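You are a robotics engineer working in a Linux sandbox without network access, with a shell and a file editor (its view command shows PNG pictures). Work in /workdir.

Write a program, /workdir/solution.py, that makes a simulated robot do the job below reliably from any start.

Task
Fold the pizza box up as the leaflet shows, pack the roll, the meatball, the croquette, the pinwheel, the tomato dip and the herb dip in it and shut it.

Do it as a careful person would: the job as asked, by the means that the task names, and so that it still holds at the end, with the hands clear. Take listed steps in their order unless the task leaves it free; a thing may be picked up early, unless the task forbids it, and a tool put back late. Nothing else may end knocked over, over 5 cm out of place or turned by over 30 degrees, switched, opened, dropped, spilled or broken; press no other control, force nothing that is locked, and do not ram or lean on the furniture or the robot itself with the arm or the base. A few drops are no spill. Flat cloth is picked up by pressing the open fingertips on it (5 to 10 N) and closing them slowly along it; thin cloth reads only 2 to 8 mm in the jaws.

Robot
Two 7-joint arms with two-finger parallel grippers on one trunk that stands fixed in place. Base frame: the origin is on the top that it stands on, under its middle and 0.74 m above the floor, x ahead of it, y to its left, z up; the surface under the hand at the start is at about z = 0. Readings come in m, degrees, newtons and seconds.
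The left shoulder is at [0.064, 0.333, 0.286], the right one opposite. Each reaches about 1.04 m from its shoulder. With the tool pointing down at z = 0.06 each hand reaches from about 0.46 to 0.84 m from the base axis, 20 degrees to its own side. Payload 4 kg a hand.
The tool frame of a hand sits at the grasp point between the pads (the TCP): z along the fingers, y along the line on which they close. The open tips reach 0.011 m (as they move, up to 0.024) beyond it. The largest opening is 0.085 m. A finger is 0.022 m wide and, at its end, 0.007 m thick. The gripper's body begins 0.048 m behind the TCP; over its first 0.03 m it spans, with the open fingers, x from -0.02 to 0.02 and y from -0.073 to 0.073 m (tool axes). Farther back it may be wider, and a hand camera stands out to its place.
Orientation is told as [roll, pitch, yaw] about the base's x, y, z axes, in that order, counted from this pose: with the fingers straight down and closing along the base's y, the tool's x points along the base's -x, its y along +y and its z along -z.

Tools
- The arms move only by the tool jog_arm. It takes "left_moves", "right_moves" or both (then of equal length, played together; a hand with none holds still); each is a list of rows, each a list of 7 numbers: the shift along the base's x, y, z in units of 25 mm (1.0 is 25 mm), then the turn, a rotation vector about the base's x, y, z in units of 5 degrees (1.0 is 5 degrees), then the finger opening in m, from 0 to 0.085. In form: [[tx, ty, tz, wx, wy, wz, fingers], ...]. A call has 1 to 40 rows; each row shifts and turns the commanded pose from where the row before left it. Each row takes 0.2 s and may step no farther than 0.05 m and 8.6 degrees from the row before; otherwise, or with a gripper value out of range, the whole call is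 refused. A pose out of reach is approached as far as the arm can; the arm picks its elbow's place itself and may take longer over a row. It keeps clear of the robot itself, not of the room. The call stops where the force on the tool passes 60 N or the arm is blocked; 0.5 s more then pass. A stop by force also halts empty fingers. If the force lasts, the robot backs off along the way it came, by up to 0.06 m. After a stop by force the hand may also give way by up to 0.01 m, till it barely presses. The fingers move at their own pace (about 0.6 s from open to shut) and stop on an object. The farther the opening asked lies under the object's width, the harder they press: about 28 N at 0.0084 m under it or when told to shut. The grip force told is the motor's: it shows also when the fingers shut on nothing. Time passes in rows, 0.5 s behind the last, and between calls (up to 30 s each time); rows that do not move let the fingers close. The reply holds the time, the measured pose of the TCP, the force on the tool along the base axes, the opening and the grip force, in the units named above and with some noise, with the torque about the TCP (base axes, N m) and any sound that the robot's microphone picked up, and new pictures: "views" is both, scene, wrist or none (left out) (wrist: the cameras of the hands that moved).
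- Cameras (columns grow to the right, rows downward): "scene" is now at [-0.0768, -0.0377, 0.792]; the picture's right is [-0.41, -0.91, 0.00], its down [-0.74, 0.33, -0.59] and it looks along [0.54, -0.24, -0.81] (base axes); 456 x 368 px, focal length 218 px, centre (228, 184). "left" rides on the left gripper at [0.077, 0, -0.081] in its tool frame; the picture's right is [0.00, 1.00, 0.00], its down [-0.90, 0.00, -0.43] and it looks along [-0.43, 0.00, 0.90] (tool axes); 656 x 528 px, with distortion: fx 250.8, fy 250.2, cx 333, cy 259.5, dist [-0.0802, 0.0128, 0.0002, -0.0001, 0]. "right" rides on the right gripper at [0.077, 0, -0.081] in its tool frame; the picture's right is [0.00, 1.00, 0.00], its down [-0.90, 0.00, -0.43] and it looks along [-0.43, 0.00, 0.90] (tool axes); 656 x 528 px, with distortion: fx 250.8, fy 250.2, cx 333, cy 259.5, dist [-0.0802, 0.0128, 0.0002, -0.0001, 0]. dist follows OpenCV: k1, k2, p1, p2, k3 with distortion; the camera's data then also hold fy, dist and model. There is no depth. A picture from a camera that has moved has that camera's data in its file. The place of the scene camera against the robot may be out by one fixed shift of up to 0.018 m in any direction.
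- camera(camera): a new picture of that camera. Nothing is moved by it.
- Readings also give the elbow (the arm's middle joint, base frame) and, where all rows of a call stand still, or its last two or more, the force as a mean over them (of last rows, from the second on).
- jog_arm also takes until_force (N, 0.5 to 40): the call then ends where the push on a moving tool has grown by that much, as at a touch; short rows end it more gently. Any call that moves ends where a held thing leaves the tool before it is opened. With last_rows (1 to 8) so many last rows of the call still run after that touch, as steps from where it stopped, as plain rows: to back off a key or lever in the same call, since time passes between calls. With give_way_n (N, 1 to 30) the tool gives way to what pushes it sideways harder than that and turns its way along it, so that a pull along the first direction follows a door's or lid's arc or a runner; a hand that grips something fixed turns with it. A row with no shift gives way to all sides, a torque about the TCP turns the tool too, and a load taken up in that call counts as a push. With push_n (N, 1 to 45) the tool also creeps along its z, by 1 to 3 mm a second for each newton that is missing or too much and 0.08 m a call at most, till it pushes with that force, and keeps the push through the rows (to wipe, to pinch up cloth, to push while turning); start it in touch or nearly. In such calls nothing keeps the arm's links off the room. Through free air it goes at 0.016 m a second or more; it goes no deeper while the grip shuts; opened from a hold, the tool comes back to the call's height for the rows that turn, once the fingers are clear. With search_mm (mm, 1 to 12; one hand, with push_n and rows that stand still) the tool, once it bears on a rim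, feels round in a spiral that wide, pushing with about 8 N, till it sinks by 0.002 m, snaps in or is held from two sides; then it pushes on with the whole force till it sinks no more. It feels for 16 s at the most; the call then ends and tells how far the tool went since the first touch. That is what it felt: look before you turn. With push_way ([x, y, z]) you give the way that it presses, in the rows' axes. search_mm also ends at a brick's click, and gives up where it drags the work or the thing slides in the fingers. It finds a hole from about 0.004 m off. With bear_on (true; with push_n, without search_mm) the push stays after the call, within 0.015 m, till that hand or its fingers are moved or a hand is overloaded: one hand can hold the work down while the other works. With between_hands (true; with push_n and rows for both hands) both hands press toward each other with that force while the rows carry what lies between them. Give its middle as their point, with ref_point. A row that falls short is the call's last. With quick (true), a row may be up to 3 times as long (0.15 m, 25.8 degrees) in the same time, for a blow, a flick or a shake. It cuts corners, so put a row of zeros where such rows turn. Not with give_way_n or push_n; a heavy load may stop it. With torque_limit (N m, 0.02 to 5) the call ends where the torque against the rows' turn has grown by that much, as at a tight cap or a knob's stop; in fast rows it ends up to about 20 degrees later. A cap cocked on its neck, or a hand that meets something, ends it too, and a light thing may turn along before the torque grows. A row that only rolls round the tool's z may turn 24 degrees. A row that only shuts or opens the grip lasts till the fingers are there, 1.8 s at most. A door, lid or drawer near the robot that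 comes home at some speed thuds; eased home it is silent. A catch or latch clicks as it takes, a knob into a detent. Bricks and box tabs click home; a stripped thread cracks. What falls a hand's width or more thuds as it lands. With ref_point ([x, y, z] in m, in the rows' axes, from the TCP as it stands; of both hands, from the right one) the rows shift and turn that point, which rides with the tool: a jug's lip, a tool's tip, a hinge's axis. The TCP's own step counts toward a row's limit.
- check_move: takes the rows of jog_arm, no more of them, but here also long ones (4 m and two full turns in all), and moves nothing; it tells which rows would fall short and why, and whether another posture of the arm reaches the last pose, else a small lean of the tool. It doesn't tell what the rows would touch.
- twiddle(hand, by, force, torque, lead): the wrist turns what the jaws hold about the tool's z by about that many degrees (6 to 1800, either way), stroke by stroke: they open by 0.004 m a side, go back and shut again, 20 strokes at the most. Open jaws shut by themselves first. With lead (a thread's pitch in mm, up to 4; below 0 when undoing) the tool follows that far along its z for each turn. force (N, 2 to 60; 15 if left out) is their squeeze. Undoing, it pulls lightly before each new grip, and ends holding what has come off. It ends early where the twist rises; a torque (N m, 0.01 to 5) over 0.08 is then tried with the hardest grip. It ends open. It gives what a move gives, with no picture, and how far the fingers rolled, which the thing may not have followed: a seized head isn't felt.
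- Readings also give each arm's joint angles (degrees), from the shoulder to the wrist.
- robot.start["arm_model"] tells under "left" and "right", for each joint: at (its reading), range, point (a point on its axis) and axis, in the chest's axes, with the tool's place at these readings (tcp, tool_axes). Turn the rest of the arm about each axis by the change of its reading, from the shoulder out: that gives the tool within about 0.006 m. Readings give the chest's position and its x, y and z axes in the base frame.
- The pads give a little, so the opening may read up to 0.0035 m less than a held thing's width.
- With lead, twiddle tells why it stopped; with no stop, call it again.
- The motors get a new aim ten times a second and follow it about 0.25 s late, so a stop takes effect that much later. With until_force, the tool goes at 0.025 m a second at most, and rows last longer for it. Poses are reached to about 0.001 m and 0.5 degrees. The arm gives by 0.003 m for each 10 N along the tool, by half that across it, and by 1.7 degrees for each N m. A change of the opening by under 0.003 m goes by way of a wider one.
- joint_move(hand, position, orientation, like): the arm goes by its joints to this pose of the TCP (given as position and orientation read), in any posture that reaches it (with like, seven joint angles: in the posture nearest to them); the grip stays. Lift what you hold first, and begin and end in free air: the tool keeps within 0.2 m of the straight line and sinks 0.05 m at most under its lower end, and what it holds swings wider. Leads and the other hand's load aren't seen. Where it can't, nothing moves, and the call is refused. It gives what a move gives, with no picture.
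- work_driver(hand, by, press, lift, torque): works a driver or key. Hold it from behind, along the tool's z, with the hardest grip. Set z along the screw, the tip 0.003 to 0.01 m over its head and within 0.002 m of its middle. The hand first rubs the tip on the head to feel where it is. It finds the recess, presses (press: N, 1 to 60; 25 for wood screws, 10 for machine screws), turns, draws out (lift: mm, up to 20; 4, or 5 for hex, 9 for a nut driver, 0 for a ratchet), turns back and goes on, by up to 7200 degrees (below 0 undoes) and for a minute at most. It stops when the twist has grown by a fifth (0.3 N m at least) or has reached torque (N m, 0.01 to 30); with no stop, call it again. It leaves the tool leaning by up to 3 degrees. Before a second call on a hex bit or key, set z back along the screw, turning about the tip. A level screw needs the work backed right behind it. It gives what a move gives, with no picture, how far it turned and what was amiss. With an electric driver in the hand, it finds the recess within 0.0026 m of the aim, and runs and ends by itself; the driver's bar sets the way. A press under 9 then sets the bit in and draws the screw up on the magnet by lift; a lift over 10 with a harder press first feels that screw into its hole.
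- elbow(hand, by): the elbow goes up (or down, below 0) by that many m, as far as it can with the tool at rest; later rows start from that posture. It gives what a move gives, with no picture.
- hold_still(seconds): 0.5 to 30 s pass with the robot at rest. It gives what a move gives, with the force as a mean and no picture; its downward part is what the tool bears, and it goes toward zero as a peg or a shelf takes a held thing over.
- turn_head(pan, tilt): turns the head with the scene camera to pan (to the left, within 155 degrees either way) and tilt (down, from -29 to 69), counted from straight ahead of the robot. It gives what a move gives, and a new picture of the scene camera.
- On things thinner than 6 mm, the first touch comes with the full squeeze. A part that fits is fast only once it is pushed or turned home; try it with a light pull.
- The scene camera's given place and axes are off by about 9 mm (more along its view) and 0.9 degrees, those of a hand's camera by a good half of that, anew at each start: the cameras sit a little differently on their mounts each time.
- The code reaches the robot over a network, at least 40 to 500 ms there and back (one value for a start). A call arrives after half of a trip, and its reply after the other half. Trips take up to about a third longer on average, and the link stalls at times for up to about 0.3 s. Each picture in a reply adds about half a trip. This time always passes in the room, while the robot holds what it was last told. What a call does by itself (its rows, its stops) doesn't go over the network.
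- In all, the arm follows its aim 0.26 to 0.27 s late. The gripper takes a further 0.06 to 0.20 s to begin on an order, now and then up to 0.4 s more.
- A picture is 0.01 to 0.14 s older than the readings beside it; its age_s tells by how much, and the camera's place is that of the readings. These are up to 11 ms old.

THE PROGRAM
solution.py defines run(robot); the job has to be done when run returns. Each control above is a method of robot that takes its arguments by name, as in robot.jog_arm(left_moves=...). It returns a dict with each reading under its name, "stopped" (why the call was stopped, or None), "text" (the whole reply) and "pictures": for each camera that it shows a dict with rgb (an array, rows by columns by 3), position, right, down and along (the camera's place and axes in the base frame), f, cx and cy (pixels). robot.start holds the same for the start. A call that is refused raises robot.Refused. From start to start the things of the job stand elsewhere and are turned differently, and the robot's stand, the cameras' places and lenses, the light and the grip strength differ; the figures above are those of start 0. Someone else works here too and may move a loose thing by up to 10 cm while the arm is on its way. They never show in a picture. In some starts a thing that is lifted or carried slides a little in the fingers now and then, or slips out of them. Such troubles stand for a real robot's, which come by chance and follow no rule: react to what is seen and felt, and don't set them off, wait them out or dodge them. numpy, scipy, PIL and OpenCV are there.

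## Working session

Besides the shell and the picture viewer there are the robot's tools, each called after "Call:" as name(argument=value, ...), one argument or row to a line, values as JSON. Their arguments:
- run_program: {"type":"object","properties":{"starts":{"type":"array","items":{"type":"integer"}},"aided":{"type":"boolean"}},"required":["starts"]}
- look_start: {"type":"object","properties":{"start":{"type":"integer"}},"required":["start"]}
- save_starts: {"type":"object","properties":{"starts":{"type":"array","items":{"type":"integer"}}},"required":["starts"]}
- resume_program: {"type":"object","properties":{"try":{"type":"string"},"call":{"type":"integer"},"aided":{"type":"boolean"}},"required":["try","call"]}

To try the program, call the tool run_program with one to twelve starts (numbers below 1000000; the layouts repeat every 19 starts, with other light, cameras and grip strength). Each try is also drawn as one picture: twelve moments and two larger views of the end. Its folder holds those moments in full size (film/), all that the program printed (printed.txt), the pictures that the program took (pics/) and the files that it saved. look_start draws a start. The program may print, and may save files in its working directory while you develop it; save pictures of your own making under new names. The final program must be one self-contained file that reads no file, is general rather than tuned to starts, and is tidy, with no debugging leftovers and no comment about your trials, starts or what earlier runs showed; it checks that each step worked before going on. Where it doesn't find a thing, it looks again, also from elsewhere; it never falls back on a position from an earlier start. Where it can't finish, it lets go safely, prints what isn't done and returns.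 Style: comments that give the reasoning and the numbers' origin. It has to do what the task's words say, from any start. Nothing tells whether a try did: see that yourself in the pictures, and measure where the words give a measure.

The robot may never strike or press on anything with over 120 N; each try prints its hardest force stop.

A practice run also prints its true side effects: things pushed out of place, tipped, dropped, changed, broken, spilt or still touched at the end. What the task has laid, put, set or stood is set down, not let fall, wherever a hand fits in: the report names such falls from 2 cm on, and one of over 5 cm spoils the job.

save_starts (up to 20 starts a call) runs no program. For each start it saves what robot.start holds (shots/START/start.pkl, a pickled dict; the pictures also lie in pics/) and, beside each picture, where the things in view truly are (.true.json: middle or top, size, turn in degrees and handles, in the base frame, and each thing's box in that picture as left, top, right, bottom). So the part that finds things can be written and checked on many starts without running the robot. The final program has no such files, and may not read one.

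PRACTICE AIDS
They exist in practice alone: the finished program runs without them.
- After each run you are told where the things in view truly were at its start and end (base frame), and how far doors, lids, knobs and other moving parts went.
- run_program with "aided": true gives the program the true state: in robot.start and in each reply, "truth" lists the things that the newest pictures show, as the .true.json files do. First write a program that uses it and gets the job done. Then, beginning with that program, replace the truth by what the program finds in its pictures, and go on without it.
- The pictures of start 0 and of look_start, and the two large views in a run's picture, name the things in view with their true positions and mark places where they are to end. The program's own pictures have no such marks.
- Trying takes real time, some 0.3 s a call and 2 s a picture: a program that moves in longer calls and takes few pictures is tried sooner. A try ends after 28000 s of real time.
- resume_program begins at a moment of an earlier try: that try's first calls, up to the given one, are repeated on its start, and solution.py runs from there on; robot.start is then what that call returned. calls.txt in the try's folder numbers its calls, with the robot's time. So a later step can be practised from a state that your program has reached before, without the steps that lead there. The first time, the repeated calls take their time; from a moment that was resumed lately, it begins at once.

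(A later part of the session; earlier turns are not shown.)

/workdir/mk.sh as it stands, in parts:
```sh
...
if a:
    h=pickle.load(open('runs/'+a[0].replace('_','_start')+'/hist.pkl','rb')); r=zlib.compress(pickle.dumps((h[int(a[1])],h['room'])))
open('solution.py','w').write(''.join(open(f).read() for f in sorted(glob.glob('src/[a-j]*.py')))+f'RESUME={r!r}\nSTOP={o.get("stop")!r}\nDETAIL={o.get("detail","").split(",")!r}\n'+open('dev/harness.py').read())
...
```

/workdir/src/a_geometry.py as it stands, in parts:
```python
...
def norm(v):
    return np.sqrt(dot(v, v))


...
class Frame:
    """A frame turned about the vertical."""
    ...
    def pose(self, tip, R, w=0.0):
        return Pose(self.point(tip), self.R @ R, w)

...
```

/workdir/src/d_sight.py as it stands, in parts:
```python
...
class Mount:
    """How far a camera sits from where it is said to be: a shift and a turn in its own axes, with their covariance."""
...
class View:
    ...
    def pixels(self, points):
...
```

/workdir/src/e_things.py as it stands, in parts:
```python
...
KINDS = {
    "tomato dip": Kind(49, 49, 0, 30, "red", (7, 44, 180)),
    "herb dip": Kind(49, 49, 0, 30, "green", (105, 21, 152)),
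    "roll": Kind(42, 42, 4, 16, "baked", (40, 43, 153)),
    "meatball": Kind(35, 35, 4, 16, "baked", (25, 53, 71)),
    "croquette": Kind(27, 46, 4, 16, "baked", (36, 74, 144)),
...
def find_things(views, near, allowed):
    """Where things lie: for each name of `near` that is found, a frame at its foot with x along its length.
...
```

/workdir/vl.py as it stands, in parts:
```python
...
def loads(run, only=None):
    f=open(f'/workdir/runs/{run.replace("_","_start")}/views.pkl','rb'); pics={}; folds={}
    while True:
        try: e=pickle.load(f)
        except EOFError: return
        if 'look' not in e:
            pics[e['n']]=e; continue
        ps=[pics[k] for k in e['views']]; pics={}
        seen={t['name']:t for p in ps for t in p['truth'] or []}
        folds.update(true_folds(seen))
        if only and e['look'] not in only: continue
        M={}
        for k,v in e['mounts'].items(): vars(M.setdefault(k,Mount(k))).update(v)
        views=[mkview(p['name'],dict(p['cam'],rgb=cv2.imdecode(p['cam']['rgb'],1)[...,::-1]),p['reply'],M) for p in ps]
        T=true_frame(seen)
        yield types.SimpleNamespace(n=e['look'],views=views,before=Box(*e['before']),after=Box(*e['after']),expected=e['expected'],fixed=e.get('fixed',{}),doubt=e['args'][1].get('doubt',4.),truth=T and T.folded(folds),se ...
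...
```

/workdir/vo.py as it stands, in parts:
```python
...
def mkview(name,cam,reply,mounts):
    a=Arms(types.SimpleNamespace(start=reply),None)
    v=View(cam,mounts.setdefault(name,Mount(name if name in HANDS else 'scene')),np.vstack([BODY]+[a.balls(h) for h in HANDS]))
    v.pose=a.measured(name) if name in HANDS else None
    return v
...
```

Call:
run_program(
  starts=[1,2,4,7,18,5],
  aided=true,
)

```text
start 1: the program ran to its end; ended at 1515 s after 774 calls; force stops 0; side effects: pb croquette is still touched; picture: runs/059_start1/film.png
truly, at the start (base frame, m): pizza box middle [0.264, -0.312, 0.002], turned 75.0 degrees; roll middle [0.336, -0.582, 0.019], turned 101.0 degrees; pizza box inside top [0.263, -0.312, 0.003], turned 75.0 degrees; meatball middle [0.267, -0.601, 0.019], turned 101.0 degrees; croquette middle [0.358, -0.658, 0.017], turned 101.0 degrees; pinwheel middle [0.289, -0.678, 0.014], turned 101.0 degrees; tomato dip middle [0.368, -0.029, 0.015], turned 97.0 degrees; herb dip middle [0.261, -0.094, 0.015], turned -43.0 degrees; baking tray middle [0.312, -0.63, 0.006], turned -164.0 degrees; pizza box right front ear middle [0.389, -0.225, 0.002], turned to 0.0 degrees (shut 90.0, open 0.0); pizza box right side middle [0.294, -0.2, 0.002], turned to 0.0 degrees (shut 90.0, open 0.0); pizza box left front ear middle [0.329, -0.45, 0.002], turned to 0.0 degrees (shut 90.0, open 0.0); pin wheel middle [0.3, 0.11, 0.006], turned -79.0 degrees; pizza box inner wall middle [0.403, -0.349, 0.002], turned to 0.0 degrees (shut 90.0, open 0.0); pizza box wall top middle [0.38, -0.343, 0.002], turned to -0.0 degrees (shut 90.0, open 0.0); pizza box front wall middle [0.358, -0.337, 0.002], turned to -0.0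 degrees (shut 90.0, open 0.0)
truly, at the end (base frame, m): pizza box middle [0.362, -0.011, 0.002], turned -177.0 degrees; roll middle [0.414, 0.019, 0.018], turned -151.0 degrees; pizza box inside top [0.362, -0.012, 0.003], turned -177.0 degrees; meatball middle [0.419, -0.04, 0.018], turned 42.0 degrees; croquette middle [0.308, -0.047, 0.015], turned -177.0 degrees; pinwheel middle [0.283, 0.009, 0.024], turned -88.0 degrees; tomato dip middle [0.363, -0.042, 0.018], turned 53.0 degrees; herb dip middle [0.169, -0.071, 0.015], turned -126.0 degrees; pizza box back wall middle [0.367, -0.102, 0.015], turned to 40.1 degrees (shut 90.0, open 0.0); pizza box right back ear middle [0.292, -0.088, 0.021], turned to 90.7 degrees (shut 90.0, open 0.0); pizza box left back ear middle [0.44, -0.08, 0.021], turned to 89.4 degrees (shut 90.0, open 0.0); pizza box right side middle [0.265, -0.016, 0.022], turned to 90.0 degrees (shut 90.0, open 0.0); pizza box inner wall middle [0.358, 0.059, 0.021], turned to 84.0 degrees (shut 90.0, open 0.0); pizza box wall top middle [0.358, 0.063, 0.041], turned to 94.9 degrees (shut 90.0, open 0.0); pizza box left side middle [0.458, -0.005, 0.022], turned to 89.7 degrees (shut 90.0, open 0.0); pizza box front wall middle [0.357, 0.066, 0.022], turned to 89.3 degrees (shut 90.0, open 0.0)
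truly, parts that move: pizza box right front ear turns from 90 (shut) to 0 (open) degrees: 0 at the start, -69 to 172 on the way, 89.5 at the end; pizza box right side turns from 90 (shut) to 0 (open) degrees: 0 at the start, 0 to 157.9 on the way, 90 at the end; pizza box left front ear turns from 90 (shut) to 0 (open) degrees: 0 at the start, -63.8 to 170.9 on the way, 89.5 at the end; pizza box inner wall turns from 90 (shut) to 0 (open) degrees: 0 at the start, -1.4 to 109.5 on the way, 84 at the end; pizza box wall top turns from 90 (shut) to 0 (open) degrees: -0 at the start, -0.1 to 98.6 on the way, 94.9 at the end; pizza box front wall turns from 90 (shut) to 0 (open) degrees: -0 at the start, -0.1 to 91 on the way, 89.3 at the end; pizza box left side turns from 90 (shut) to 0 (open) degrees: 0 at the start, 0 to 157 on the way, 89.7 at the end; pizza box right back ear turns from 90 (shut) to 0 (open) degrees: 0 at the start, -68.9 to 171.4 on the way, 90.7 at the end
Trying again: something is in the way of the pinwheel
Trying again: the fingers came down on something
Trying again: the fingers came down on something

start 2: the program ran to its end; ended at 1781 s after 800 calls; force stops 0; side effects: none; picture: runs/059_start2/film.png
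truly, at the start (base frame, m): pizza box middle [0.213, -0.285, 0.002], turned 90.0 degrees; roll middle [0.28, -0.537, 0.019], turned 58.0 degrees; pizza box inside top [0.212, -0.285, 0.003], turned 90.0 degrees; meatball middle [0.216, -0.504, 0.019], turned 58.0 degrees; croquette middle [0.243, -0.608, 0.017], turned 58.0 degrees; pinwheel middle [0.179, -0.575, 0.014], turned 58.0 degrees; tomato dip middle [0.261, 0.013, 0.015], turned 116.0 degrees; herb dip middle [0.225, -0.075, 0.015], turned -49.0 degrees; pin wheel middle [0.3, 0.11, 0.006], turned -79.0 degrees; pizza box right front ear middle [0.312, -0.168, 0.002], turned to 0.0 degrees (shut 90.0, open 0.0); pin wheel middle [0.21, 0.11, 0.006], turned -57.0 degrees; pin wheel middle [0.3, 0.2, 0.006], turned -90.0 degrees; pizza box right side middle [0.213, -0.168, 0.002], turned to 0.0 degrees (shut 90.0, open 0.0); pizza box leaflet middle [-0.082, -0.653, 0.133], turned 90.0 degrees; baking tray middle [0.229, -0.556, 0.006], turned 153.0 degrees; pin wheel middle [0.21, 0.2, 0.006], turned -68.0 degrees
truly, at the end (base frame, m): pizza box inside top [0.358, -0.015, 0.003], turned 175.0 degrees; pizza box wall top middle [0.364, 0.06, 0.041], turned to 92.9 degrees (shut 90.0, open 0.0); pizza box lid middle [0.358, -0.018, 0.038], turned to 92.3 degrees (shut 90.0, open 0.0); pizza box inner wall middle [0.364, 0.056, 0.022], turned to 86.0 degrees (shut 90.0, open 0.0); pizza box front wall middle [0.364, 0.063, 0.022], turned to 89.3 degrees (shut 90.0, open 0.0); pizza box lid flap middle [0.363, 0.05, 0.019], turned to 97.9 degrees (shut 90.0, open 0.0); pizza box right lid wing middle [0.265, -0.008, 0.023], turned to 87.2 degrees (shut 90.0, open 0.0); pizza box left lid wing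 middle [0.45, -0.024, 0.023], turned to 87.2 degrees (shut 90.0, open 0.0); pizza box right side middle [0.262, -0.005, 0.022], turned to 89.8 degrees (shut 90.0, open 0.0); pizza box left side middle [0.454, -0.021, 0.022], turned to 89.5 degrees (shut 90.0, open 0.0); pizza box back wall middle [0.351, -0.089, 0.022], turned to 90.4 degrees (shut 90.0, open 0.0); pin wheel middle [0.3, 0.11, 0.006], turned -79.0 degrees; pin wheel middle [0.21, 0.11, 0.006], turned -57.0 degrees; pin wheel middle [0.3, 0.2, 0.006], turned -90.0 degrees; pin wheel middle [0.21, 0.2, 0.006], turned -68.0 degrees; pin wheel middle [0.12, 0.11, 0.006], turned -35.0 degrees
truly, parts that move: pizza box right front ear turns from 90 (shut) to 0 (open) degrees: 0 at the start, -71.5 to 169.5 on the way, 89.5 at the end; pizza box right side turns from 90 (shut) to 0 (open) degrees: 0 at the start, 0 to 158.6 on the way, 89.8 at the end; pizza box left front ear turns from 90 (shut) to 0 (open) degrees: 0 at the start, -68.9 to 171.7 on the way, 89.5 at the end; pizza box wall top turns from 90 (shut) to 0 (open) degrees: -0 at the start, -0 to 98.7 on the way, 92.9 at the end; pizza box inner wall turns from 90 (shut) to 0 (open) degrees: 0 at the start, -1.4 to 107.9 on the way, 86 at the end; pizza box front wall turns from 90 (shut) to 0 (open) degrees: -0 at the start, -0.1 to 90.9 on the way, 89.3 at the end; pizza box left side turns from 90 (shut) to 0 (open) degrees: 0 at the start, 0 to 158.4 on the way, 89.5 at the end; pizza box left back ear turns from 90 (shut) to 0 (open) degrees: 0 at the start, -68.8 to 171.9 on the way, 90.9 at the end

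start 4: the program ran to its end; ended at 1544 s after 838 calls; force stops 0; side effects: none; picture: runs/059_start4/film.png
truly, at the start (base frame, m): pizza box middle [0.223, 0.418, 0.002], turned 75.0 degrees; roll middle [0.143, 0.697, 0.019], turned 161.0 degrees; pizza box inside top [0.221, 0.419, 0.003], turned 75.0 degrees; meatball middle [0.126, 0.627, 0.019], turned 161.0 degrees; croquette middle [0.221, 0.677, 0.017], turned 161.0 degrees; pinwheel middle [0.203, 0.607, 0.014], turned 161.0 degrees; tomato dip middle [0.025, 0.167, 0.015], turned 137.0 degrees; herb dip middle [0.288, 0.133, 0.015], turned 169.0 degrees; pin wheel middle [0.28, -0.01, 0.006], turned 145.0 degrees; pin wheel middle [0.28, -0.1, 0.006], turned 134.0 degrees; pin wheel middle [0.19, -0.01, 0.006], turned 123.0 degrees; baking tray middle [0.173, 0.652, 0.006], turned -104.0 degrees; pin wheel middle [0.19, -0.1, 0.006], turned 112.0 degrees; dough docker leaflet middle [0.499, -0.26, 0.133], turned -90.0 degrees; pizza box right lid wing middle [0.066, 0.571, 0.002], turned to 0.0 degrees (shut 90.0, open 0.0); pizza box right back ear middle [0.16, 0.556, 0.002], turned to 0.0 degrees (shut 90.0, open 0.0)
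truly, at the end (base frame, m): pizza box middle [0.43, 0.154, 0.002], turned 23.0 degrees; pizza box inside top [0.429, 0.156, 0.003], turned 23.0 degrees; pizza box wall top middle [0.459, 0.087, 0.042], turned to 83.4 degrees (shut 90.0, open 0.0); pizza box lid middle [0.428, 0.158, 0.038], turned to 92.2 degrees (shut 90.0, open 0.0); pizza box inner wall middle [0.457, 0.09, 0.023], turned to 95.5 degrees (shut 90.0, open 0.0); pizza box front wall middle [0.46, 0.083, 0.022], turned to 89.3 degrees (shut 90.0, open 0.0); pizza box lid flap middle [0.455, 0.095, 0.019], turned to 97.5 degrees (shut 90.0, open 0.0); pizza box right lid wing middle [0.514, 0.193, 0.023], turned to 87.2 degrees (shut 90.0, open 0.0); pizza box left lid wing middle [0.343, 0.12, 0.023], turned to 87.1 degrees (shut 90.0, open 0.0); pizza box right side middle [0.518, 0.192, 0.022], turned to 89.5 degrees (shut 90.0, open 0.0); pizza box left side middle [0.341, 0.116, 0.022], turned to 89.3 degrees (shut 90.0, open 0.0); pizza box back wall middle [0.399, 0.224, 0.022], turned to 90.5 degrees (shut 90.0, open 0.0); pin wheel middle [0.28, -0.01, 0.006], turned 145.0 degrees; pin wheel middle [0.28, -0.1, 0.006], turned 134.0 degrees; pin wheel middle [0.19, -0.01, 0.006], turned 123.0 degrees; pin wheel middle [0.19, -0.1, 0.006], turned 112.0 degrees
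truly, parts that move: pizza box right lid wing turns from 90 (shut) to 0 (open) degrees: 0 at the start, 0 to 87.2 on the way, 87.2 at the end; pizza box right back ear turns from 90 (shut) to 0 (open) degrees: 0 at the start, -72.1 to 170.1 on the way, 90.1 at the end; pizza box wall top turns from 90 (shut) to 0 (open) degrees: -0 at the start, -0.1 to 98.4 on the way, 83.4 at the end; pizza box front wall turns from 90 (shut) to 0 (open) degrees: -0 at the start, -0.1 to 90.8 on the way, 89.3 at the end; pizza box inner wall turns from 90 (shut) to 0 (open) degrees: 0 at the start, -1.4 to 108.9 on the way, 95.5 at the end; pizza box right front ear turns from 90 (shut) to 0 (open) degrees: 0 at the start, -72.2 to 171.8 on the way, 89.5 at the end; pizza box left front ear turns from 90 (shut) to 0 (open) degrees: 0 at the start, -70.3 to 172 on the way, 89.5 at the end; pizza box right side turns from 90 (shut) to 0 (open) degrees: 0 at the start, 0 to 158.9 on the way, 89.5 at the end

start 7: the program ran to its end; ended at 1649 s after 795 calls; force stops 0; side effects: none; picture: runs/059_start7/film.png
truly, at the start (base frame, m): pizza box middle [0.232, 0.353, 0.002], turned -94.0 degrees; roll middle [0.184, 0.697, 0.019], turned 27.0 degrees; pizza box inside top [0.234, 0.353, 0.003], turned -94.0 degrees; meatball middle [0.146, 0.758, 0.019], turned 27.0 degrees; croquette middle [0.116, 0.655, 0.017], turned 27.0 degrees; pinwheel middle [0.078, 0.716, 0.014], turned 27.0 degrees; tomato dip middle [0.112, 0.14, 0.015], turned -15.0 degrees; herb dip middle [0.254, 0.128, 0.015], turned 18.0 degrees; pizza box left lid wing middle [0.43, 0.446, 0.002], turned to 0.0 degrees (shut 90.0, open 0.0); pizza box left back ear middle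 [0.336, 0.462, 0.002], turned to 0.0 degrees (shut 90.0, open 0.0); pizza box lid middle [0.42, 0.339, 0.002], turned to 0.0 degrees (shut 90.0, open 0.0); pin wheel middle [0.28, -0.01, 0.006], turned 145.0 degrees; pizza box back wall middle [0.328, 0.346, 0.002], turned to -0.0 degrees (shut 90.0, open 0.0); pizza box left side middle [0.241, 0.469, 0.002], turned to 0.0 degrees (shut 90.0, open 0.0); pizza box lid flap middle [0.507, 0.333, 0.002], turned to 0.0 degrees (shut 90.0, open 0.0); pizza box right back ear middle [0.319, 0.23, 0.002], turned to 0.0 degrees (shut 90.0, open 0.0)
truly, at the end (base frame, m): pizza box inside top [0.428, 0.125, 0.003], turned 63.0 degrees; pizza box wall top middle [0.494, 0.09, 0.042], turned to 86.6 degrees (shut 90.0, open 0.0); pizza box lid middle [0.425, 0.126, 0.038], turned to 92.1 degrees (shut 90.0, open 0.0); pizza box inner wall middle [0.491, 0.092, 0.022], turned to 92.4 degrees (shut 90.0, open 0.0); pizza box front wall middle [0.497, 0.089, 0.022], turned to 89.2 degrees (shut 90.0, open 0.0); pizza box lid flap middle [0.486, 0.095, 0.019], turned to 97.6 degrees (shut 90.0, open 0.0); pizza box left lid wing middle [0.384, 0.043, 0.023], turned to 87.2 degrees (shut 90.0, open 0.0); pizza box right lid wing middle [0.469, 0.208, 0.023], turned to 87.2 degrees (shut 90.0, open 0.0); pizza box right side middle [0.473, 0.21, 0.022], turned to 89.6 degrees (shut 90.0, open 0.0); pizza box left side middle [0.385, 0.038, 0.022], turned to 89.6 degrees (shut 90.0, open 0.0); pizza box back wall middle [0.361, 0.159, 0.022], turned to 90.6 degrees (shut 90.0, open 0.0); pin wheel middle [0.28, -0.01, 0.006], turned 145.0 degrees; pin wheel middle [0.28, -0.1, 0.006], turned 134.0 degrees; pin wheel middle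 [0.19, -0.01, 0.006], turned 123.0 degrees; dough docker leaflet middle [0.499, -0.26, 0.133], turned -90.0 degrees; pin wheel middle [0.19, -0.1, 0.006], turned 112.0 degrees
truly, parts that move: pizza box left lid wing turns from 90 (shut) to 0 (open) degrees: 0 at the start, 0 to 87.2 on the way, 87.2 at the end; pizza box left back ear turns from 90 (shut) to 0 (open) degrees: 0 at the start, -73 to 172 on the way, 90.3 at the end; pizza box lid turns from 90 (shut) to 0 (open) degrees: 0 at the start, -0.1 to 92.1 on the way, 92.1 at the end; pizza box back wall turns from 90 (shut) to 0 (open) degrees: -0 at the start, -0.3 to 90.7 on the way, 90.6 at the end; pizza box left side turns from 90 (shut) to 0 (open) degrees: 0 at the start, 0 to 159.1 on the way, 89.6 at the end; pizza box lid flap turns from 90 (shut) to 0 (open) degrees: 0 at the start, -0.1 to 172 on the way, 97.6 at the end; pizza box right back ear turns from 90 (shut) to 0 (open) degrees: 0 at the start, -70.8 to 172 on the way, 91.3 at the end; pizza box right lid wing turns from 90 (shut) to 0 (open) degrees: 0 at the start, 0 to 87.2 on the way, 87.2 at the end

start 18: the program ran to its end; ended at 1907 s after 838 calls; force stops 0; side effects: none; picture: runs/059_start18/film.png
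truly, at the start (base frame, m): pizza box middle [0.215, -0.147, 0.002], turned -71.0 degrees; roll middle [0.181, 0.205, 0.019], turned -102.0 degrees; pizza box inside top [0.217, -0.146, 0.003], turned -71.0 degrees; meatball middle [0.252, 0.197, 0.019], turned -102.0 degrees; croquette middle [0.19, 0.285, 0.017], turned -102.0 degrees; pinwheel middle [0.261, 0.276, 0.014], turned -102.0 degrees; tomato dip middle [0.295, -0.363, 0.015], turned 159.0 degrees; herb dip middle [0.192, -0.42, 0.015], turned 108.0 degrees; pizza box leaflet middle [0.467, 0.262, 0.133], turned -80.0 degrees; pizza box left lid wing middle [0.361, 0.017, 0.002], turned to 0.0 degrees (shut 90.0, open 0.0); pizza box right lid wing middle [0.431, -0.186, 0.002], turned to 0.0 degrees (shut 90.0, open 0.0); pizza box right back ear middle [0.344, -0.225, 0.002], turned to 0.0 degrees (shut 90.0, open 0.0); pizza box lid flap middle [0.476, -0.057, 0.002], turned to 0.0 degrees (shut 90.0, open 0.0); pizza box lid middle [0.393, -0.085, 0.002], turned to 0.0 degrees (shut 90.0, open 0.0); pizza box left back ear middle [0.268, -0.005, 0.002], turned to 0.0 degrees (shut 90.0, open 0.0); pizza box right side middle [0.253, -0.257, 0.002], turned to 0.0 degrees (shut 90.0, open 0.0)
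truly, at the end (base frame, m): pizza box inside top [0.404, -0.079, 0.003], turned 122.0 degrees; tomato dip middle [0.485, -0.261, 0.015], turned -29.0 degrees; herb dip middle [0.557, 0.004, 0.015], turned 159.0 degrees; pizza box wall top middle [0.467, -0.039, 0.042], turned to 83.6 degrees (shut 90.0, open 0.0); pizza box lid middle [0.401, -0.081, 0.038], turned to 92.1 degrees (shut 90.0, open 0.0); pizza box inner wall middle [0.464, -0.041, 0.023], turned to 95.3 degrees (shut 90.0, open 0.0); pizza box front wall middle [0.47, -0.037, 0.022], turned to 89.3 degrees (shut 90.0, open 0.0); pizza box lid flap middle [0.459, -0.044, 0.019], turned to 98.0 degrees (shut 90.0, open 0.0); pizza box left lid wing middle [0.452, -0.158, 0.023], turned to 87.2 degrees (shut 90.0, open 0.0); pizza box left side middle [0.457, -0.16, 0.022], turned to 89.7 degrees (shut 90.0, open 0.0); pizza box right lid wing middle [0.353, -0.001, 0.023], turned to 87.2 degrees (shut 90.0, open 0.0); pizza box right side middle [0.353, 0.004, 0.022], turned to 89.4 degrees (shut 90.0, open 0.0); pizza box back wall middle [0.341, -0.119, 0.022], turned to 90.6 degrees (shut 90.0, open 0.0); pizza box leaflet middle [0.473, 0.266, 0.133], turned -78.0 degrees; baking tray middle [0.221, 0.241, 0.006], turned -7.0 degrees; pin wheel middle [0.28, -0.51, 0.006], turned 145.0 degrees
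truly, parts that move: pizza box left lid wing turns from 90 (shut) to 0 (open) degrees: 0 at the start, 0 to 87.2 on the way, 87.2 at the end; pizza box right lid wing turns from 90 (shut) to 0 (open) degrees: 0 at the start, 0 to 87.2 on the way, 87.2 at the end; pizza box right back ear turns from 90 (shut) to 0 (open) degrees: 0 at the start, -70.4 to 172 on the way, 91.9 at the end; pizza box lid flap turns from 90 (shut) to 0 (open) degrees: 0 at the start, 0 to 172 on the way, 98 at the end; pizza box lid turns from 90 (shut) to 0 (open) degrees: 0 at the start, -0.2 to 92.1 on the way, 92.1 at the end; pizza box left back ear turns from 90 (shut) to 0 (open) degrees: 0 at the start, -73.5 to 172 on the way, 90.5 at the end; pizza box right side turns from 90 (shut) to 0 (open) degrees: 0 at the start, -0.1 to 158.2 on the way, 89.4 at the end; pizza box back wall turns from 90 (shut) to 0 (open) degrees: -0 at the start, -0.2 to 90.7 on the way, 90.6 at the end
Trying again: something is in the way of the roll
Trying again: the herb dip does not stay in one place

start 5: the program ran to its end; ended at 1549 s after 822 calls; force stops 0; side effects: none; picture: runs/059_start5/film.png
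truly, at the start (base frame, m): pizza box middle [0.297, -0.373, 0.002], turned 78.0 degrees; roll middle [0.331, -0.676, 0.019], turned -38.0 degrees; pizza box inside top [0.295, -0.373, 0.003], turned 78.0 degrees; meatball middle [0.37, -0.615, 0.019], turned -38.0 degrees; croquette middle [0.264, -0.632, 0.017], turned -38.0 degrees; pinwheel middle [0.303, -0.572, 0.014], turned -38.0 degrees; tomato dip middle [0.349, -0.169, 0.015], turned 135.0 degrees; herb dip middle [0.191, -0.171, 0.015], turned -123.0 degrees; pin wheel middle [0.3, 0.11, 0.006], turned -79.0 degrees; pizza box leaflet middle [-0.003, -0.683, 0.133], turned 80.0 degrees; pin wheel middle [0.21, 0.11, 0.006], turned -57.0 degrees; pin wheel middle [0.3, 0.2, 0.006], turned -90.0 degrees; pizza box right side middle [0.32, -0.259, 0.002], turned to 0.0 degrees (shut 90.0, open 0.0); pizza box right front ear middle [0.417, -0.279, 0.002], turned to 0.0 degrees (shut 90.0, open 0.0); pizza box right back ear middle [0.226, -0.24, 0.002], turned to 0.0 degrees (shut 90.0, open 0.0); baking tray middle [0.317, -0.624, 0.006], turned 57.0 degrees
truly, at the end (base frame, m): pizza box inside top [0.358, -0.004, 0.003], turned -178.0 degrees; pizza box wall top middle [0.356, 0.072, 0.041], turned to 94.8 degrees (shut 90.0, open 0.0); pizza box lid middle [0.358, -0.007, 0.038], turned to 92.4 degrees (shut 90.0, open 0.0); pizza box inner wall middle [0.356, 0.068, 0.021], turned to 84.2 degrees (shut 90.0, open 0.0); pizza box front wall middle [0.356, 0.075, 0.022], turned to 89.3 degrees (shut 90.0, open 0.0); pizza box lid flap middle [0.356, 0.062, 0.019], turned to 97.0 degrees (shut 90.0, open 0.0); pizza box left lid wing middle [0.451, -0.002, 0.023], turned to 87.2 degrees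 (shut 90.0, open 0.0); pizza box right lid wing middle [0.266, -0.008, 0.023], turned to 87.2 degrees (shut 90.0, open 0.0); pizza box left side middle [0.455, 0.001, 0.022], turned to 89.7 degrees (shut 90.0, open 0.0); pizza box right side middle [0.262, -0.005, 0.022], turned to 89.9 degrees (shut 90.0, open 0.0); pin wheel middle [0.3, 0.11, 0.006], turned -79.0 degrees; pizza box back wall middle [0.361, -0.078, 0.022], turned to 90.3 degrees (shut 90.0, open 0.0); pin wheel middle [0.21, 0.11, 0.006], turned -57.0 degrees; pin wheel middle [0.3, 0.2, 0.006], turned -90.0 degrees; pin wheel middle [0.21, 0.2, 0.006], turned -68.0 degrees; pin wheel middle [0.12, 0.11, 0.006], turned -35.0 degrees
truly, parts that move: pizza box right side turns from 90 (shut) to 0 (open) degrees: 0 at the start, 0 to 158.1 on the way, 89.9 at the end; pizza box right front ear turns from 90 (shut) to 0 (open) degrees: 0 at the start, -69.3 to 171.3 on the way, 89.5 at the end; pizza box right back ear turns from 90 (shut) to 0 (open) degrees: 0 at the start, -69.3 to 170.9 on the way, 89.8 at the end; pizza box left back ear turns from 90 (shut) to 0 (open) degrees: 0 at the start, -72 to 172 on the way, 90.6 at the end; pizza box left side turns from 90 (shut) to 0 (open) degrees: 0 at the start, 0 to 159 on the way, 89.7 at the end; pizza box left lid wing turns from 90 (shut) to 0 (open) degrees: 0 at the start, 0 to 87.2 on the way, 87.2 at the end; pizza box front wall turns from 90 (shut) to 0 (open) degrees: -0 at the start, -0.1 to 91 on the way, 89.3 at the end; pizza box wall top turns from 90 (shut) to 0 (open) degrees: -0 at the start, -0.1 to 98.5 on the way, 94.8 at the end
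Trying again: the lid rests at only 84 degrees
Trying again: the lid rests at only 84 degrees
Trying again: the lid rests at only 84 degrees
```

```bash
cd /workdir; ./lg -s 059; for r in 1 18; do grep -E '^(==|PLAN)' runs/059_start$r/log.txt | sed 's/ at call / /; s/== //' | tr '\n' ';'; echo; done; ./lc 059_1 655 735 all | cut -c1-140
```

```text
## 059_start1: 27 marks; == pack the croquette at call 720
FAILED #738 pack the pinwheel : something is in the way of the pinwheel
FAILED #760 cleared : the fingers came down on something
FAILED #767 cleared : the fingers came down on something
FAILED #774 cleared : the fingers came down on something
EXC Failed('the fingers came down on something') ['work:2037', 'g:2144', 'clear_way:2002', 'pick_up:1685']
END 1515s cpu 108 mem 366
## 059_start18: 30 marks; == press the lid shut at call 838
FAILED #657 pack the roll : something is in the way of the roll
FAILED #677 cleared : the herb dip does not stay in one place
DONE
END 1905s cpu 114 mem 361
## 059_start2: 30 marks; == press the lid shut at call 800
DONE
END 1779s cpu 112 mem 358
## 059_start4: 29 marks; == press the lid shut at call 838
DONE
END 1544s cpu 100 mem 353
## 059_start5: 30 marks; == press the lid shut at call 822
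FAILED #768 press the lid shut : the lid rests at only 84 degrees
FAILED #786 press the lid shut : the lid rests at only 84 degrees
FAILED #804 press the lid shut : the lid rests at only 84 degrees
DONE
END 1549s cpu 117 mem 361
## 059_start7: 30 marks; == press the lid shut at call 795
DONE
END 1648s cpu 104 mem 357
survey 30;PLAN 33s (262,-312,75) 0 | (342,-372,75) 1 | (362,-112,171) 11 | (262,-232,-21) 4 | (362,-12,-177) 8;cleared 55;moved 92;fold up the right side 131;moved 148;fold up the left side 186;fold in the left front ear 209;fold in the left back ear 220;fold in the right front ear 242;fold in the right back ear 264;straighten the left side 287;straighten the right side 311;raise the front wall 366;roll the front wall over and lock it 419;start the crease of the left wing 458;start the crease of the right wing 501;moved 520;start the crease of the flap 557;raise the back wall 585;fold the flap 599;fold in the wings 618;moved 635;pack the tomato dip 652;pack the herb dip 667;pack the roll 684;pack the meatball 702;pack the croquette 720;PLAN 0s (362,-12,-177) 3;PLAN 0s (361,-12,-177) 3;PLAN 0s (361,-13,-177) 3;
survey 30;PLAN 35s (217,-146,-71) 1 | (277,-146,163) 10 | (337,-66,-173) 4 | (397,-86,127) 9;cleared 54;fold up the left side 96;moved 115;fold up the right side 155;fold in the left front ear 179;fold in the left back ear 205;fold in the right front ear 229;fold in the right back ear 249;straighten the left side 270;straighten the right side 290;raise the front wall 343;roll the front wall over and lock it 394;start the crease of the left wing 432;moved 448;start the crease of the right wing 484;start the crease of the flap 521;raise the back wall 550;fold the flap 574;moved 591;fold in the wings 608;pack the tomato dip 624;pack the herb dip 639;PLAN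 0s (397,-84,127) 6;PLAN 0s (398,-84,127) 6;cleared 714;pack the roll 732;pack the meatball 750;pack the croquette 768;pack the pinwheel 783;tuck in the wings 822;press the lid shut 838;
T#655 her(380,170)e0.4
.#656 pick_up l[-28.3 -181.2 44.9] w64.9 F[-0.1 -0.9 -0.3] 
.#657 lower l[-28.3 -180.7 16.] w64.9 F[-0. -0.1 0.] 
.#658 pick_up l[-28.4 -180.8 12.6] w47.1 F[0.5 0.5 -0.3] 
.#659 carry l[0.2 -25.3 70.1] w47.1 F[0. 0.5 0.2] 
L#662 (362,-13,-176.9) met92/92 err[0.5 0.4] -0.0 WT=85(95) IW=94(84) LBE=92(89)
.#663 set_down l[-0.1 -25.6 70.4] w47.1 F[0.3 0.5 -0.7] 
.#664 lower l[0.3 -26.1 24.6] w47.1 F[0.7 -0.2 0.1] 
!#665 lower l[-0.4 -25.7 15.4] w47.1 F[0.1 -0.9 -0.2] stopped in row 11 (left hand): the force on the tool changed by as much as was asked; 
.#666 set_down l[-0.4 -25.6 17.5] w58.1 F[0.1 -0.6 -0.4] 
.#667 rise l[0.3 -25.3 89.9] w58.1 F[-1.3 -0.2 0.4] 
== pack the herb dip at call 667
.#668 retreat l[-40.7 -252.9 220.1] JM[14 9 -1 110 0 61 60]
.#669 approach r[-150.7 201.7 219.3] w57.5 F[-0.7 0.3 0.6] 
.#670 approach r[58. 567.1 89.9] JM[-42 25 0 117 0 38 115]
T#671 rol(336,-582)e0.4 mea(267,-596)e5.1 cro(353,-647)e12.4y-34 pin(289,-675)e2.7
.#672 pick_up r[57. 566.9 45.2] w57.5 F[0.6 -0.4 -0.1] 
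.#673 lower r[57.3 566.2 15.4] w57.5 F[1.5 0.1 -0.3] 
.#674 pick_up r[57.4 566.2 12.4] w41.2 F[-0.6 0.1 -0.1] 
.#675 carry r[-125.3 297.2 96.9] w41.2 F[0.9 -1.2 -0.8] 
.#676 carry r[-55.2 -28.2 69.1] w41.2 F[-0.1 -1. 0.] 
L#679 (362,-12,-176.9) met94/94 err[0.6 -0.2] -0.1 WT=85(95) IW=94(84) F=98
.#680 set_down r[-54.8 -27.8 69.2] w41.2 F[-0.3 -0.1 0.7] 
.#681 lower r[-54.2 -28.1 20.8] w41.2 F[0.5 -0. -0.4] 
!#682 lower r[-54.4 -28.4 11.3] w41.2 F[-0.5 0.4 0.2] stopped in row 11 (right hand): the force on the tool changed by as much as was asked;
.#683 set_down r[-54.4 -28.4 13.] w52.1 F[0.1 0.1 -0.2] 
.#684 rise r[-55. -28.7 90.5] w52.1 F[0.1 -0.5 -0.1] 
== pack the roll at call 684
.#685 approach r[-54.9 -28.8 90.1] w52.1 F[0.5 0.4 -0.6] 
.#686 approach r[-63.8 -7.1 138.8] JM[43 33 1 90 -1 57 142]
.#687 approach r[115.9 568.7 190.3] JM[-48 10 2 114 0 55 112]
.#688 approach r[125.7 578.1 90.4] JM[-50 22 2 123 -1 36 115]
T#689 mea(266,-602)e1.3 cro(359,-658)e0.7y3
.#690 pick_up r[127. 584. 45.6] w52.1 F[-0.4 -0.3 0.1] 
.#691 lower r[126.9 584. 15.2] w52.1 F[0.1 0.8 -0.8] 
.#692 pick_up r[127. 584.2 13.] w34.2 F[0.8 0.8 0.8] 
.#693 carry r[-99.8 314.1 96.6] w34.2 F[-0.6 0.2 0.] 
.#694 carry r[-55.1 31.7 84.2] w34.2 F[-0. -0.3 0.1] 
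L#697 (362,-12,-176.8) met95/95 err[-0.2 -0.3] 0.1 WT=85(95) IW=94(84)
.#698 set_down r[-55.4 32.1 84.4] w34.2 F[0.7 1.1 0.4] 
.#699 lower r[-54.7 31.9 21.] w34.2 F[0.2 -0.6 -0.3] 
!#700 lower r[-54.7 31.8 11.6] w34.2 F[-0.6 -0.5 1.4] stopped in row 10 (right hand): the force on the tool changed by as much as was asked;
.#701 set_down r[-54.7 31.8 13.] w45.5 F[0.2 0.1 0.] 
.#702 rise r[-55.1 31.9 89.6] w45.5 F[-1. -0.3 0.8] 
== pack the meatball at call 702
.#703 approach r[-55.1 31.9 89.] w42.6 F[0.1 0.1 0.5] 
.#704 approach r[-43.6 108. 192.7] JM[31 19 0 101 0 60 -28]
.#705 approach r[71.3 657. 157.4] JM[-51 25 2 100 -1 55 -23]
.#706 approach r[38.7 645.5 89.6] JM[-47 32 2 103 -2 45 -27]
T#707 cro(357,-659)e0.9y-2 pin(291,-681)e3.7
.#708 pick_up r[40.7 645.5 44.8] w42.6 F[-0.3 0.1 -0.9] 
.#709 lower r[40.2 645.6 14.7] w42.6 F[-0.5 -0.1 0.5] 
.#710 pick_up r[40.3 645.6 13.4] w26.9 F[0.4 -0.3 0.] 
.#711 carry r[-69. 366.5 43.7] w26.9 F[0.7 -0.2 0.3] 
.#712 carry r[56. 31.6 82.1] w26.9 F[-0.2 0.2 0.2] 
L#715 (362,-12,-177.1) met94/95 err[-0. -0.1] -0.2 WT=85(95) IW=94(84)
.#716 set_down r[55.9 31.6 82.4] w26.9 F[-0.5 0.1 0.] 
.#717 lower r[55.7 31.5 21.6] w26.9 F[-0.5 0.8 -0.5] 
!#718 lower r[55.3 31.6 12.4] w26.9 F[-1.1 -0.2 1.1] stopped in row 11 (right hand): the force on the tool changed by as much as was asked; 
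.#719 set_down r[55.3 31.5 13.4] w37.8 F[-0.3 0.3 0.5] 
.#720 rise r[55.6 31.6 90.5] w37.8 F[-0.1 0.1 0.3] 
== pack the croquette at call 720
.#721 approach r[55.3 31.7 90.3] w58.8 F[0.8 -0.5 0.3] 
.#722 approach r[81.5 -35.3 178.2] JM[57 21 -1 102 0 57 -55]
.#723 approach r[133.9 653.2 164.2] JM[-58 20 3 107 -1 53 -59]
.#724 approach r[104.7 664.5 89.8] JM[-58 30 -1 108 0 43 -63]
T#725 pin(282,-694)e17.3
.#726 approach r[114.5 677. 90.2] JM[-58 30 0 107 -1 43 -54]
T#727 rol(141,-772)e836.8 pin(280,-696)e20.3
.#728 pick_up r[116.3 679.2 45.2] w58.8 F[-0.4 0.5 0.3] 
.#729 lower r[116.3 679.4 15.4] w58.8 F[-0.2 -0.2 0.3] 
.#730 pick_up r[116.2 679.6 11.3] w32.0 F[0.3 1.1 -0.9] 
.#731 carry r[-99.2 364.3 47.6] w32.0 F[-0.1 -0.1 -0.2] 
.#732 carry r[14.2 31.4 70.1] w31.4 F[1.1 0. -0.3] 
.#733 carry r[55.4 -28.5 68.2] w31.4 F[-0.4 0.1 0.4] 
```

View /workdir/runs/059_start2/film.png

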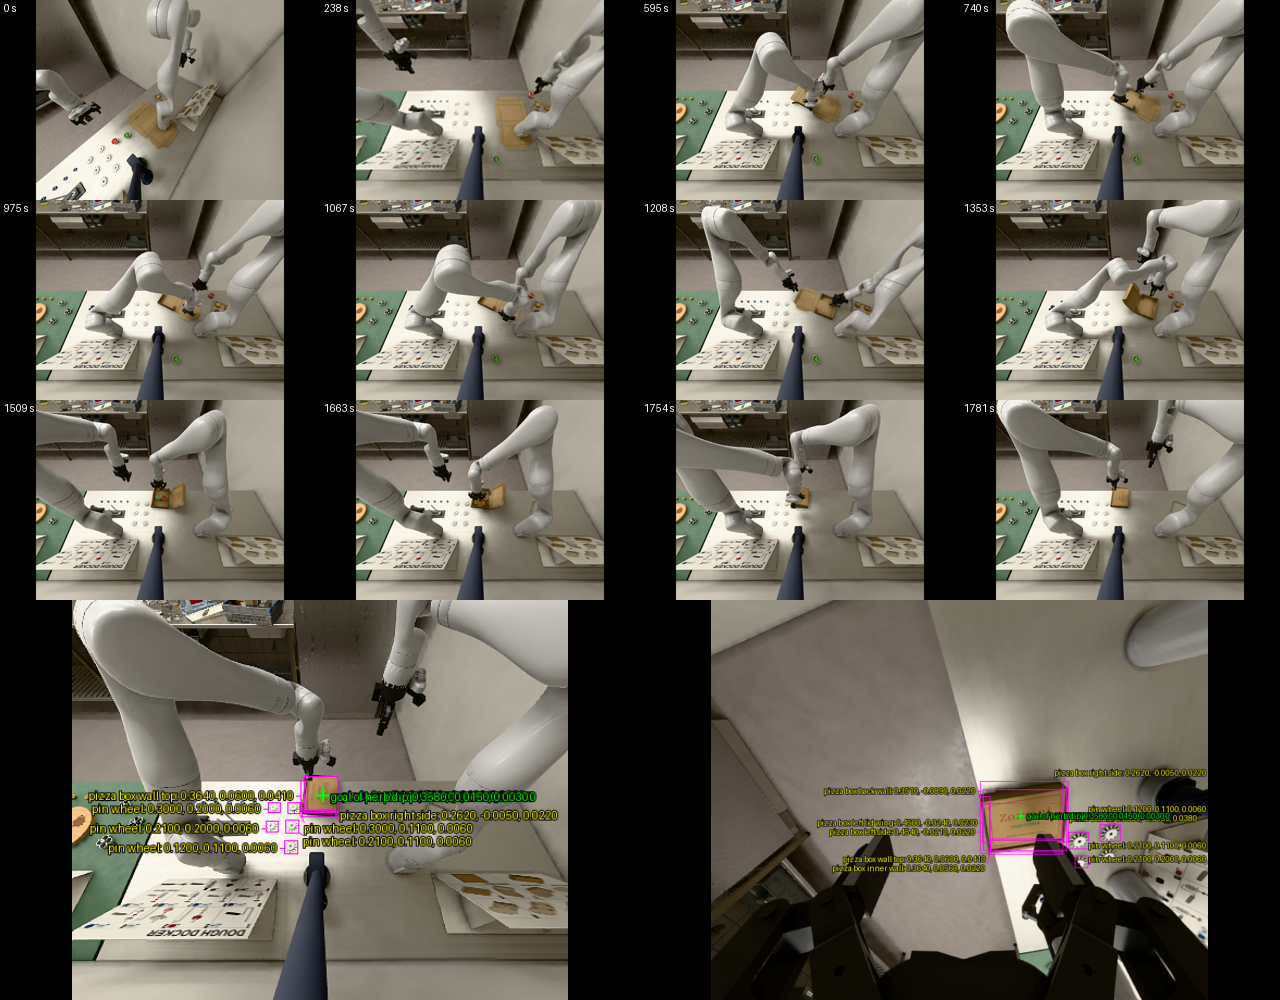

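```bash
cd /workdir && ./lc 059_18 640 660 all | cut -c1-140; cat > vt.py <<'E'
# close-ups taken before a pick: closeups(run) yields (n, view, truth things, name)
exec(open('/workdir/vl.py').read())
def closeups(run):
    d=f'/workdir/runs/{run.replace("_","_start")}'
    ns={int(m) for m in re.findall(r'^T#(\d+)',open(d+'/log.txt').read(),re.M)}
    h=pickle.load(open(d+'/hist.pkl','rb')); k=min(k for k in h if k!='room'); M={}
    for c,v in h[k]['mounts'].items(): vars(M.setdefault(c,Mount(c))).update(v)
    f=open(d+'/views.pkl','rb')
    while True:
        try: p=pickle.load(f)
        except EOFError: return
        if 'look' in p or p['n'] not in ns or p['n']<=k or p['name']=='scene': continue
        v=mkview(p['name'],dict(p['cam'],rgb=cv2.imdecode(p['cam']['rgb'],1)[...,::-1]),p['reply'],M)
        T={t['name']:Frame(np.array(t['centre'])*1000,t['yaw']) for t in p['truth'] or [] if t['name'] in KINDS}
        if T: yield p['n'],v,T,min(T,key=lambda n:norm((T[n].origin-v.pose.tip)[:2]))
def crop(v,point,half=55,marks=()):
    im=v.rgb[...,::-1].copy(); c=v.pixels(point)
    im=cv2.resize(cv2.getRectSubPix(im,(2*half,2*half),tuple(map(float,c))),(160,160))
    for pts,col in marks:
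        for q in (v.pixels(pts)-c)*80/half+80: cv2.circle(im,(int(q[0]),int(q[1])),0,col,-1)
    return im
def tile(ims,n=9):
    ims=ims+[ims[0]*0]*(-len(ims)%n); cv2.imwrite('/workdir/pics/t.png',np.vstack([np.hstack(ims[k:k+n]) for k in range(0,len(ims),n)]))
E
cat > t17.py <<'E'
exec(open('vt.py').read())
ims=[]
for run in ('059_1','059_2','059_4','059_5','059_7','059_18'):
    for n,v,T,name in closeups(run):
        r=find_things([v],{k:(f.origin,5) for k,f in T.items() if KINDS[k].paint==KINDS[name].paint},lambda p:True)
        e=norm((r[name].origin-T[name].origin)[:2]) if name in r else 99
        im=crop(v,T[name].origin); cv2.putText(im,f'{run[4:]}:{n} e{e:.1f}',(2,12),0,.45,(0,0,255),1); ims.append(im)
tile(ims)
E
python3 t17.py
```

```text
.#640 retreat l[177.4 155.6 150.3] JM[74 14 -2 118 6 40 -27]
.#641 retreat l[262.6 -167.4 366.8] JM[27 2 10 89 0 89 13]
.#642 retreat l[220.5 -110.1 330.3] JM[34 4 4 94 0 82 0]
.#643 approach r[-0.2 -25.7 90.] w57.8 F[-0.4 -0.2 -0.7] 
.#644 approach r[-2.5 -29.4 235.9] JM[36 22 0 89 0 69 1]
.#645 approach r[272.6 74.9 143.2] JM[75 26 0 101 0 53 14]
.#646 approach r[360.7 2.8 89.4] JM[77 43 -1 81 1 56 12]
T#647 rol(181,210)e5.1 mea(252,200)e2.9 cro(189,288)e3.1y0 pin(261,279)e3.1
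.#648 pick_up r[365.2 -1. 43.9] w57.8 F[0.8 0. 0.1] 
.#649 lower r[365.3 -1.4 15.3] w57.8 F[1.1 0.2 0.2] 
.#650 pick_up r[365.4 -1.6 12.8] w41.2 F[0.3 0.7 0.5] 
.#651 carry r[42.4 2.3 42.5] w41.2 F[-0.1 -1. -0.5] 
.#652 carry r[-55.9 -27.7 69.5] w41.2 F[0.2 -0.6 0.4] 
L#655 (397,-83,127.0) met92/91 err[2.2 1.] 0.1
.#656 set_down r[-55.6 -28. 69.5] w41.2 F[-0.7 -0.2 0.5] 
!#657 lower r[-54.9 -28.3 41.3] w41.2 F[0.4 1. 0.5] stopped in row 8 (right hand): the force on the tool changed by as much as was asked; 
FAILED #657 pack the roll : something is in the way of the roll
.#658 carry r[319.6 44.6 41.8] w41.2 F[-0.4 0.2 -0.1] 
.#659 carry r[364.1 -3.2 64.2] w41.2 F[-0.1 -0.1 0.4] 
.#660 set_down r[364. -3.2 64.7] w41.2 F[0.1 1.3 0.5] 
```

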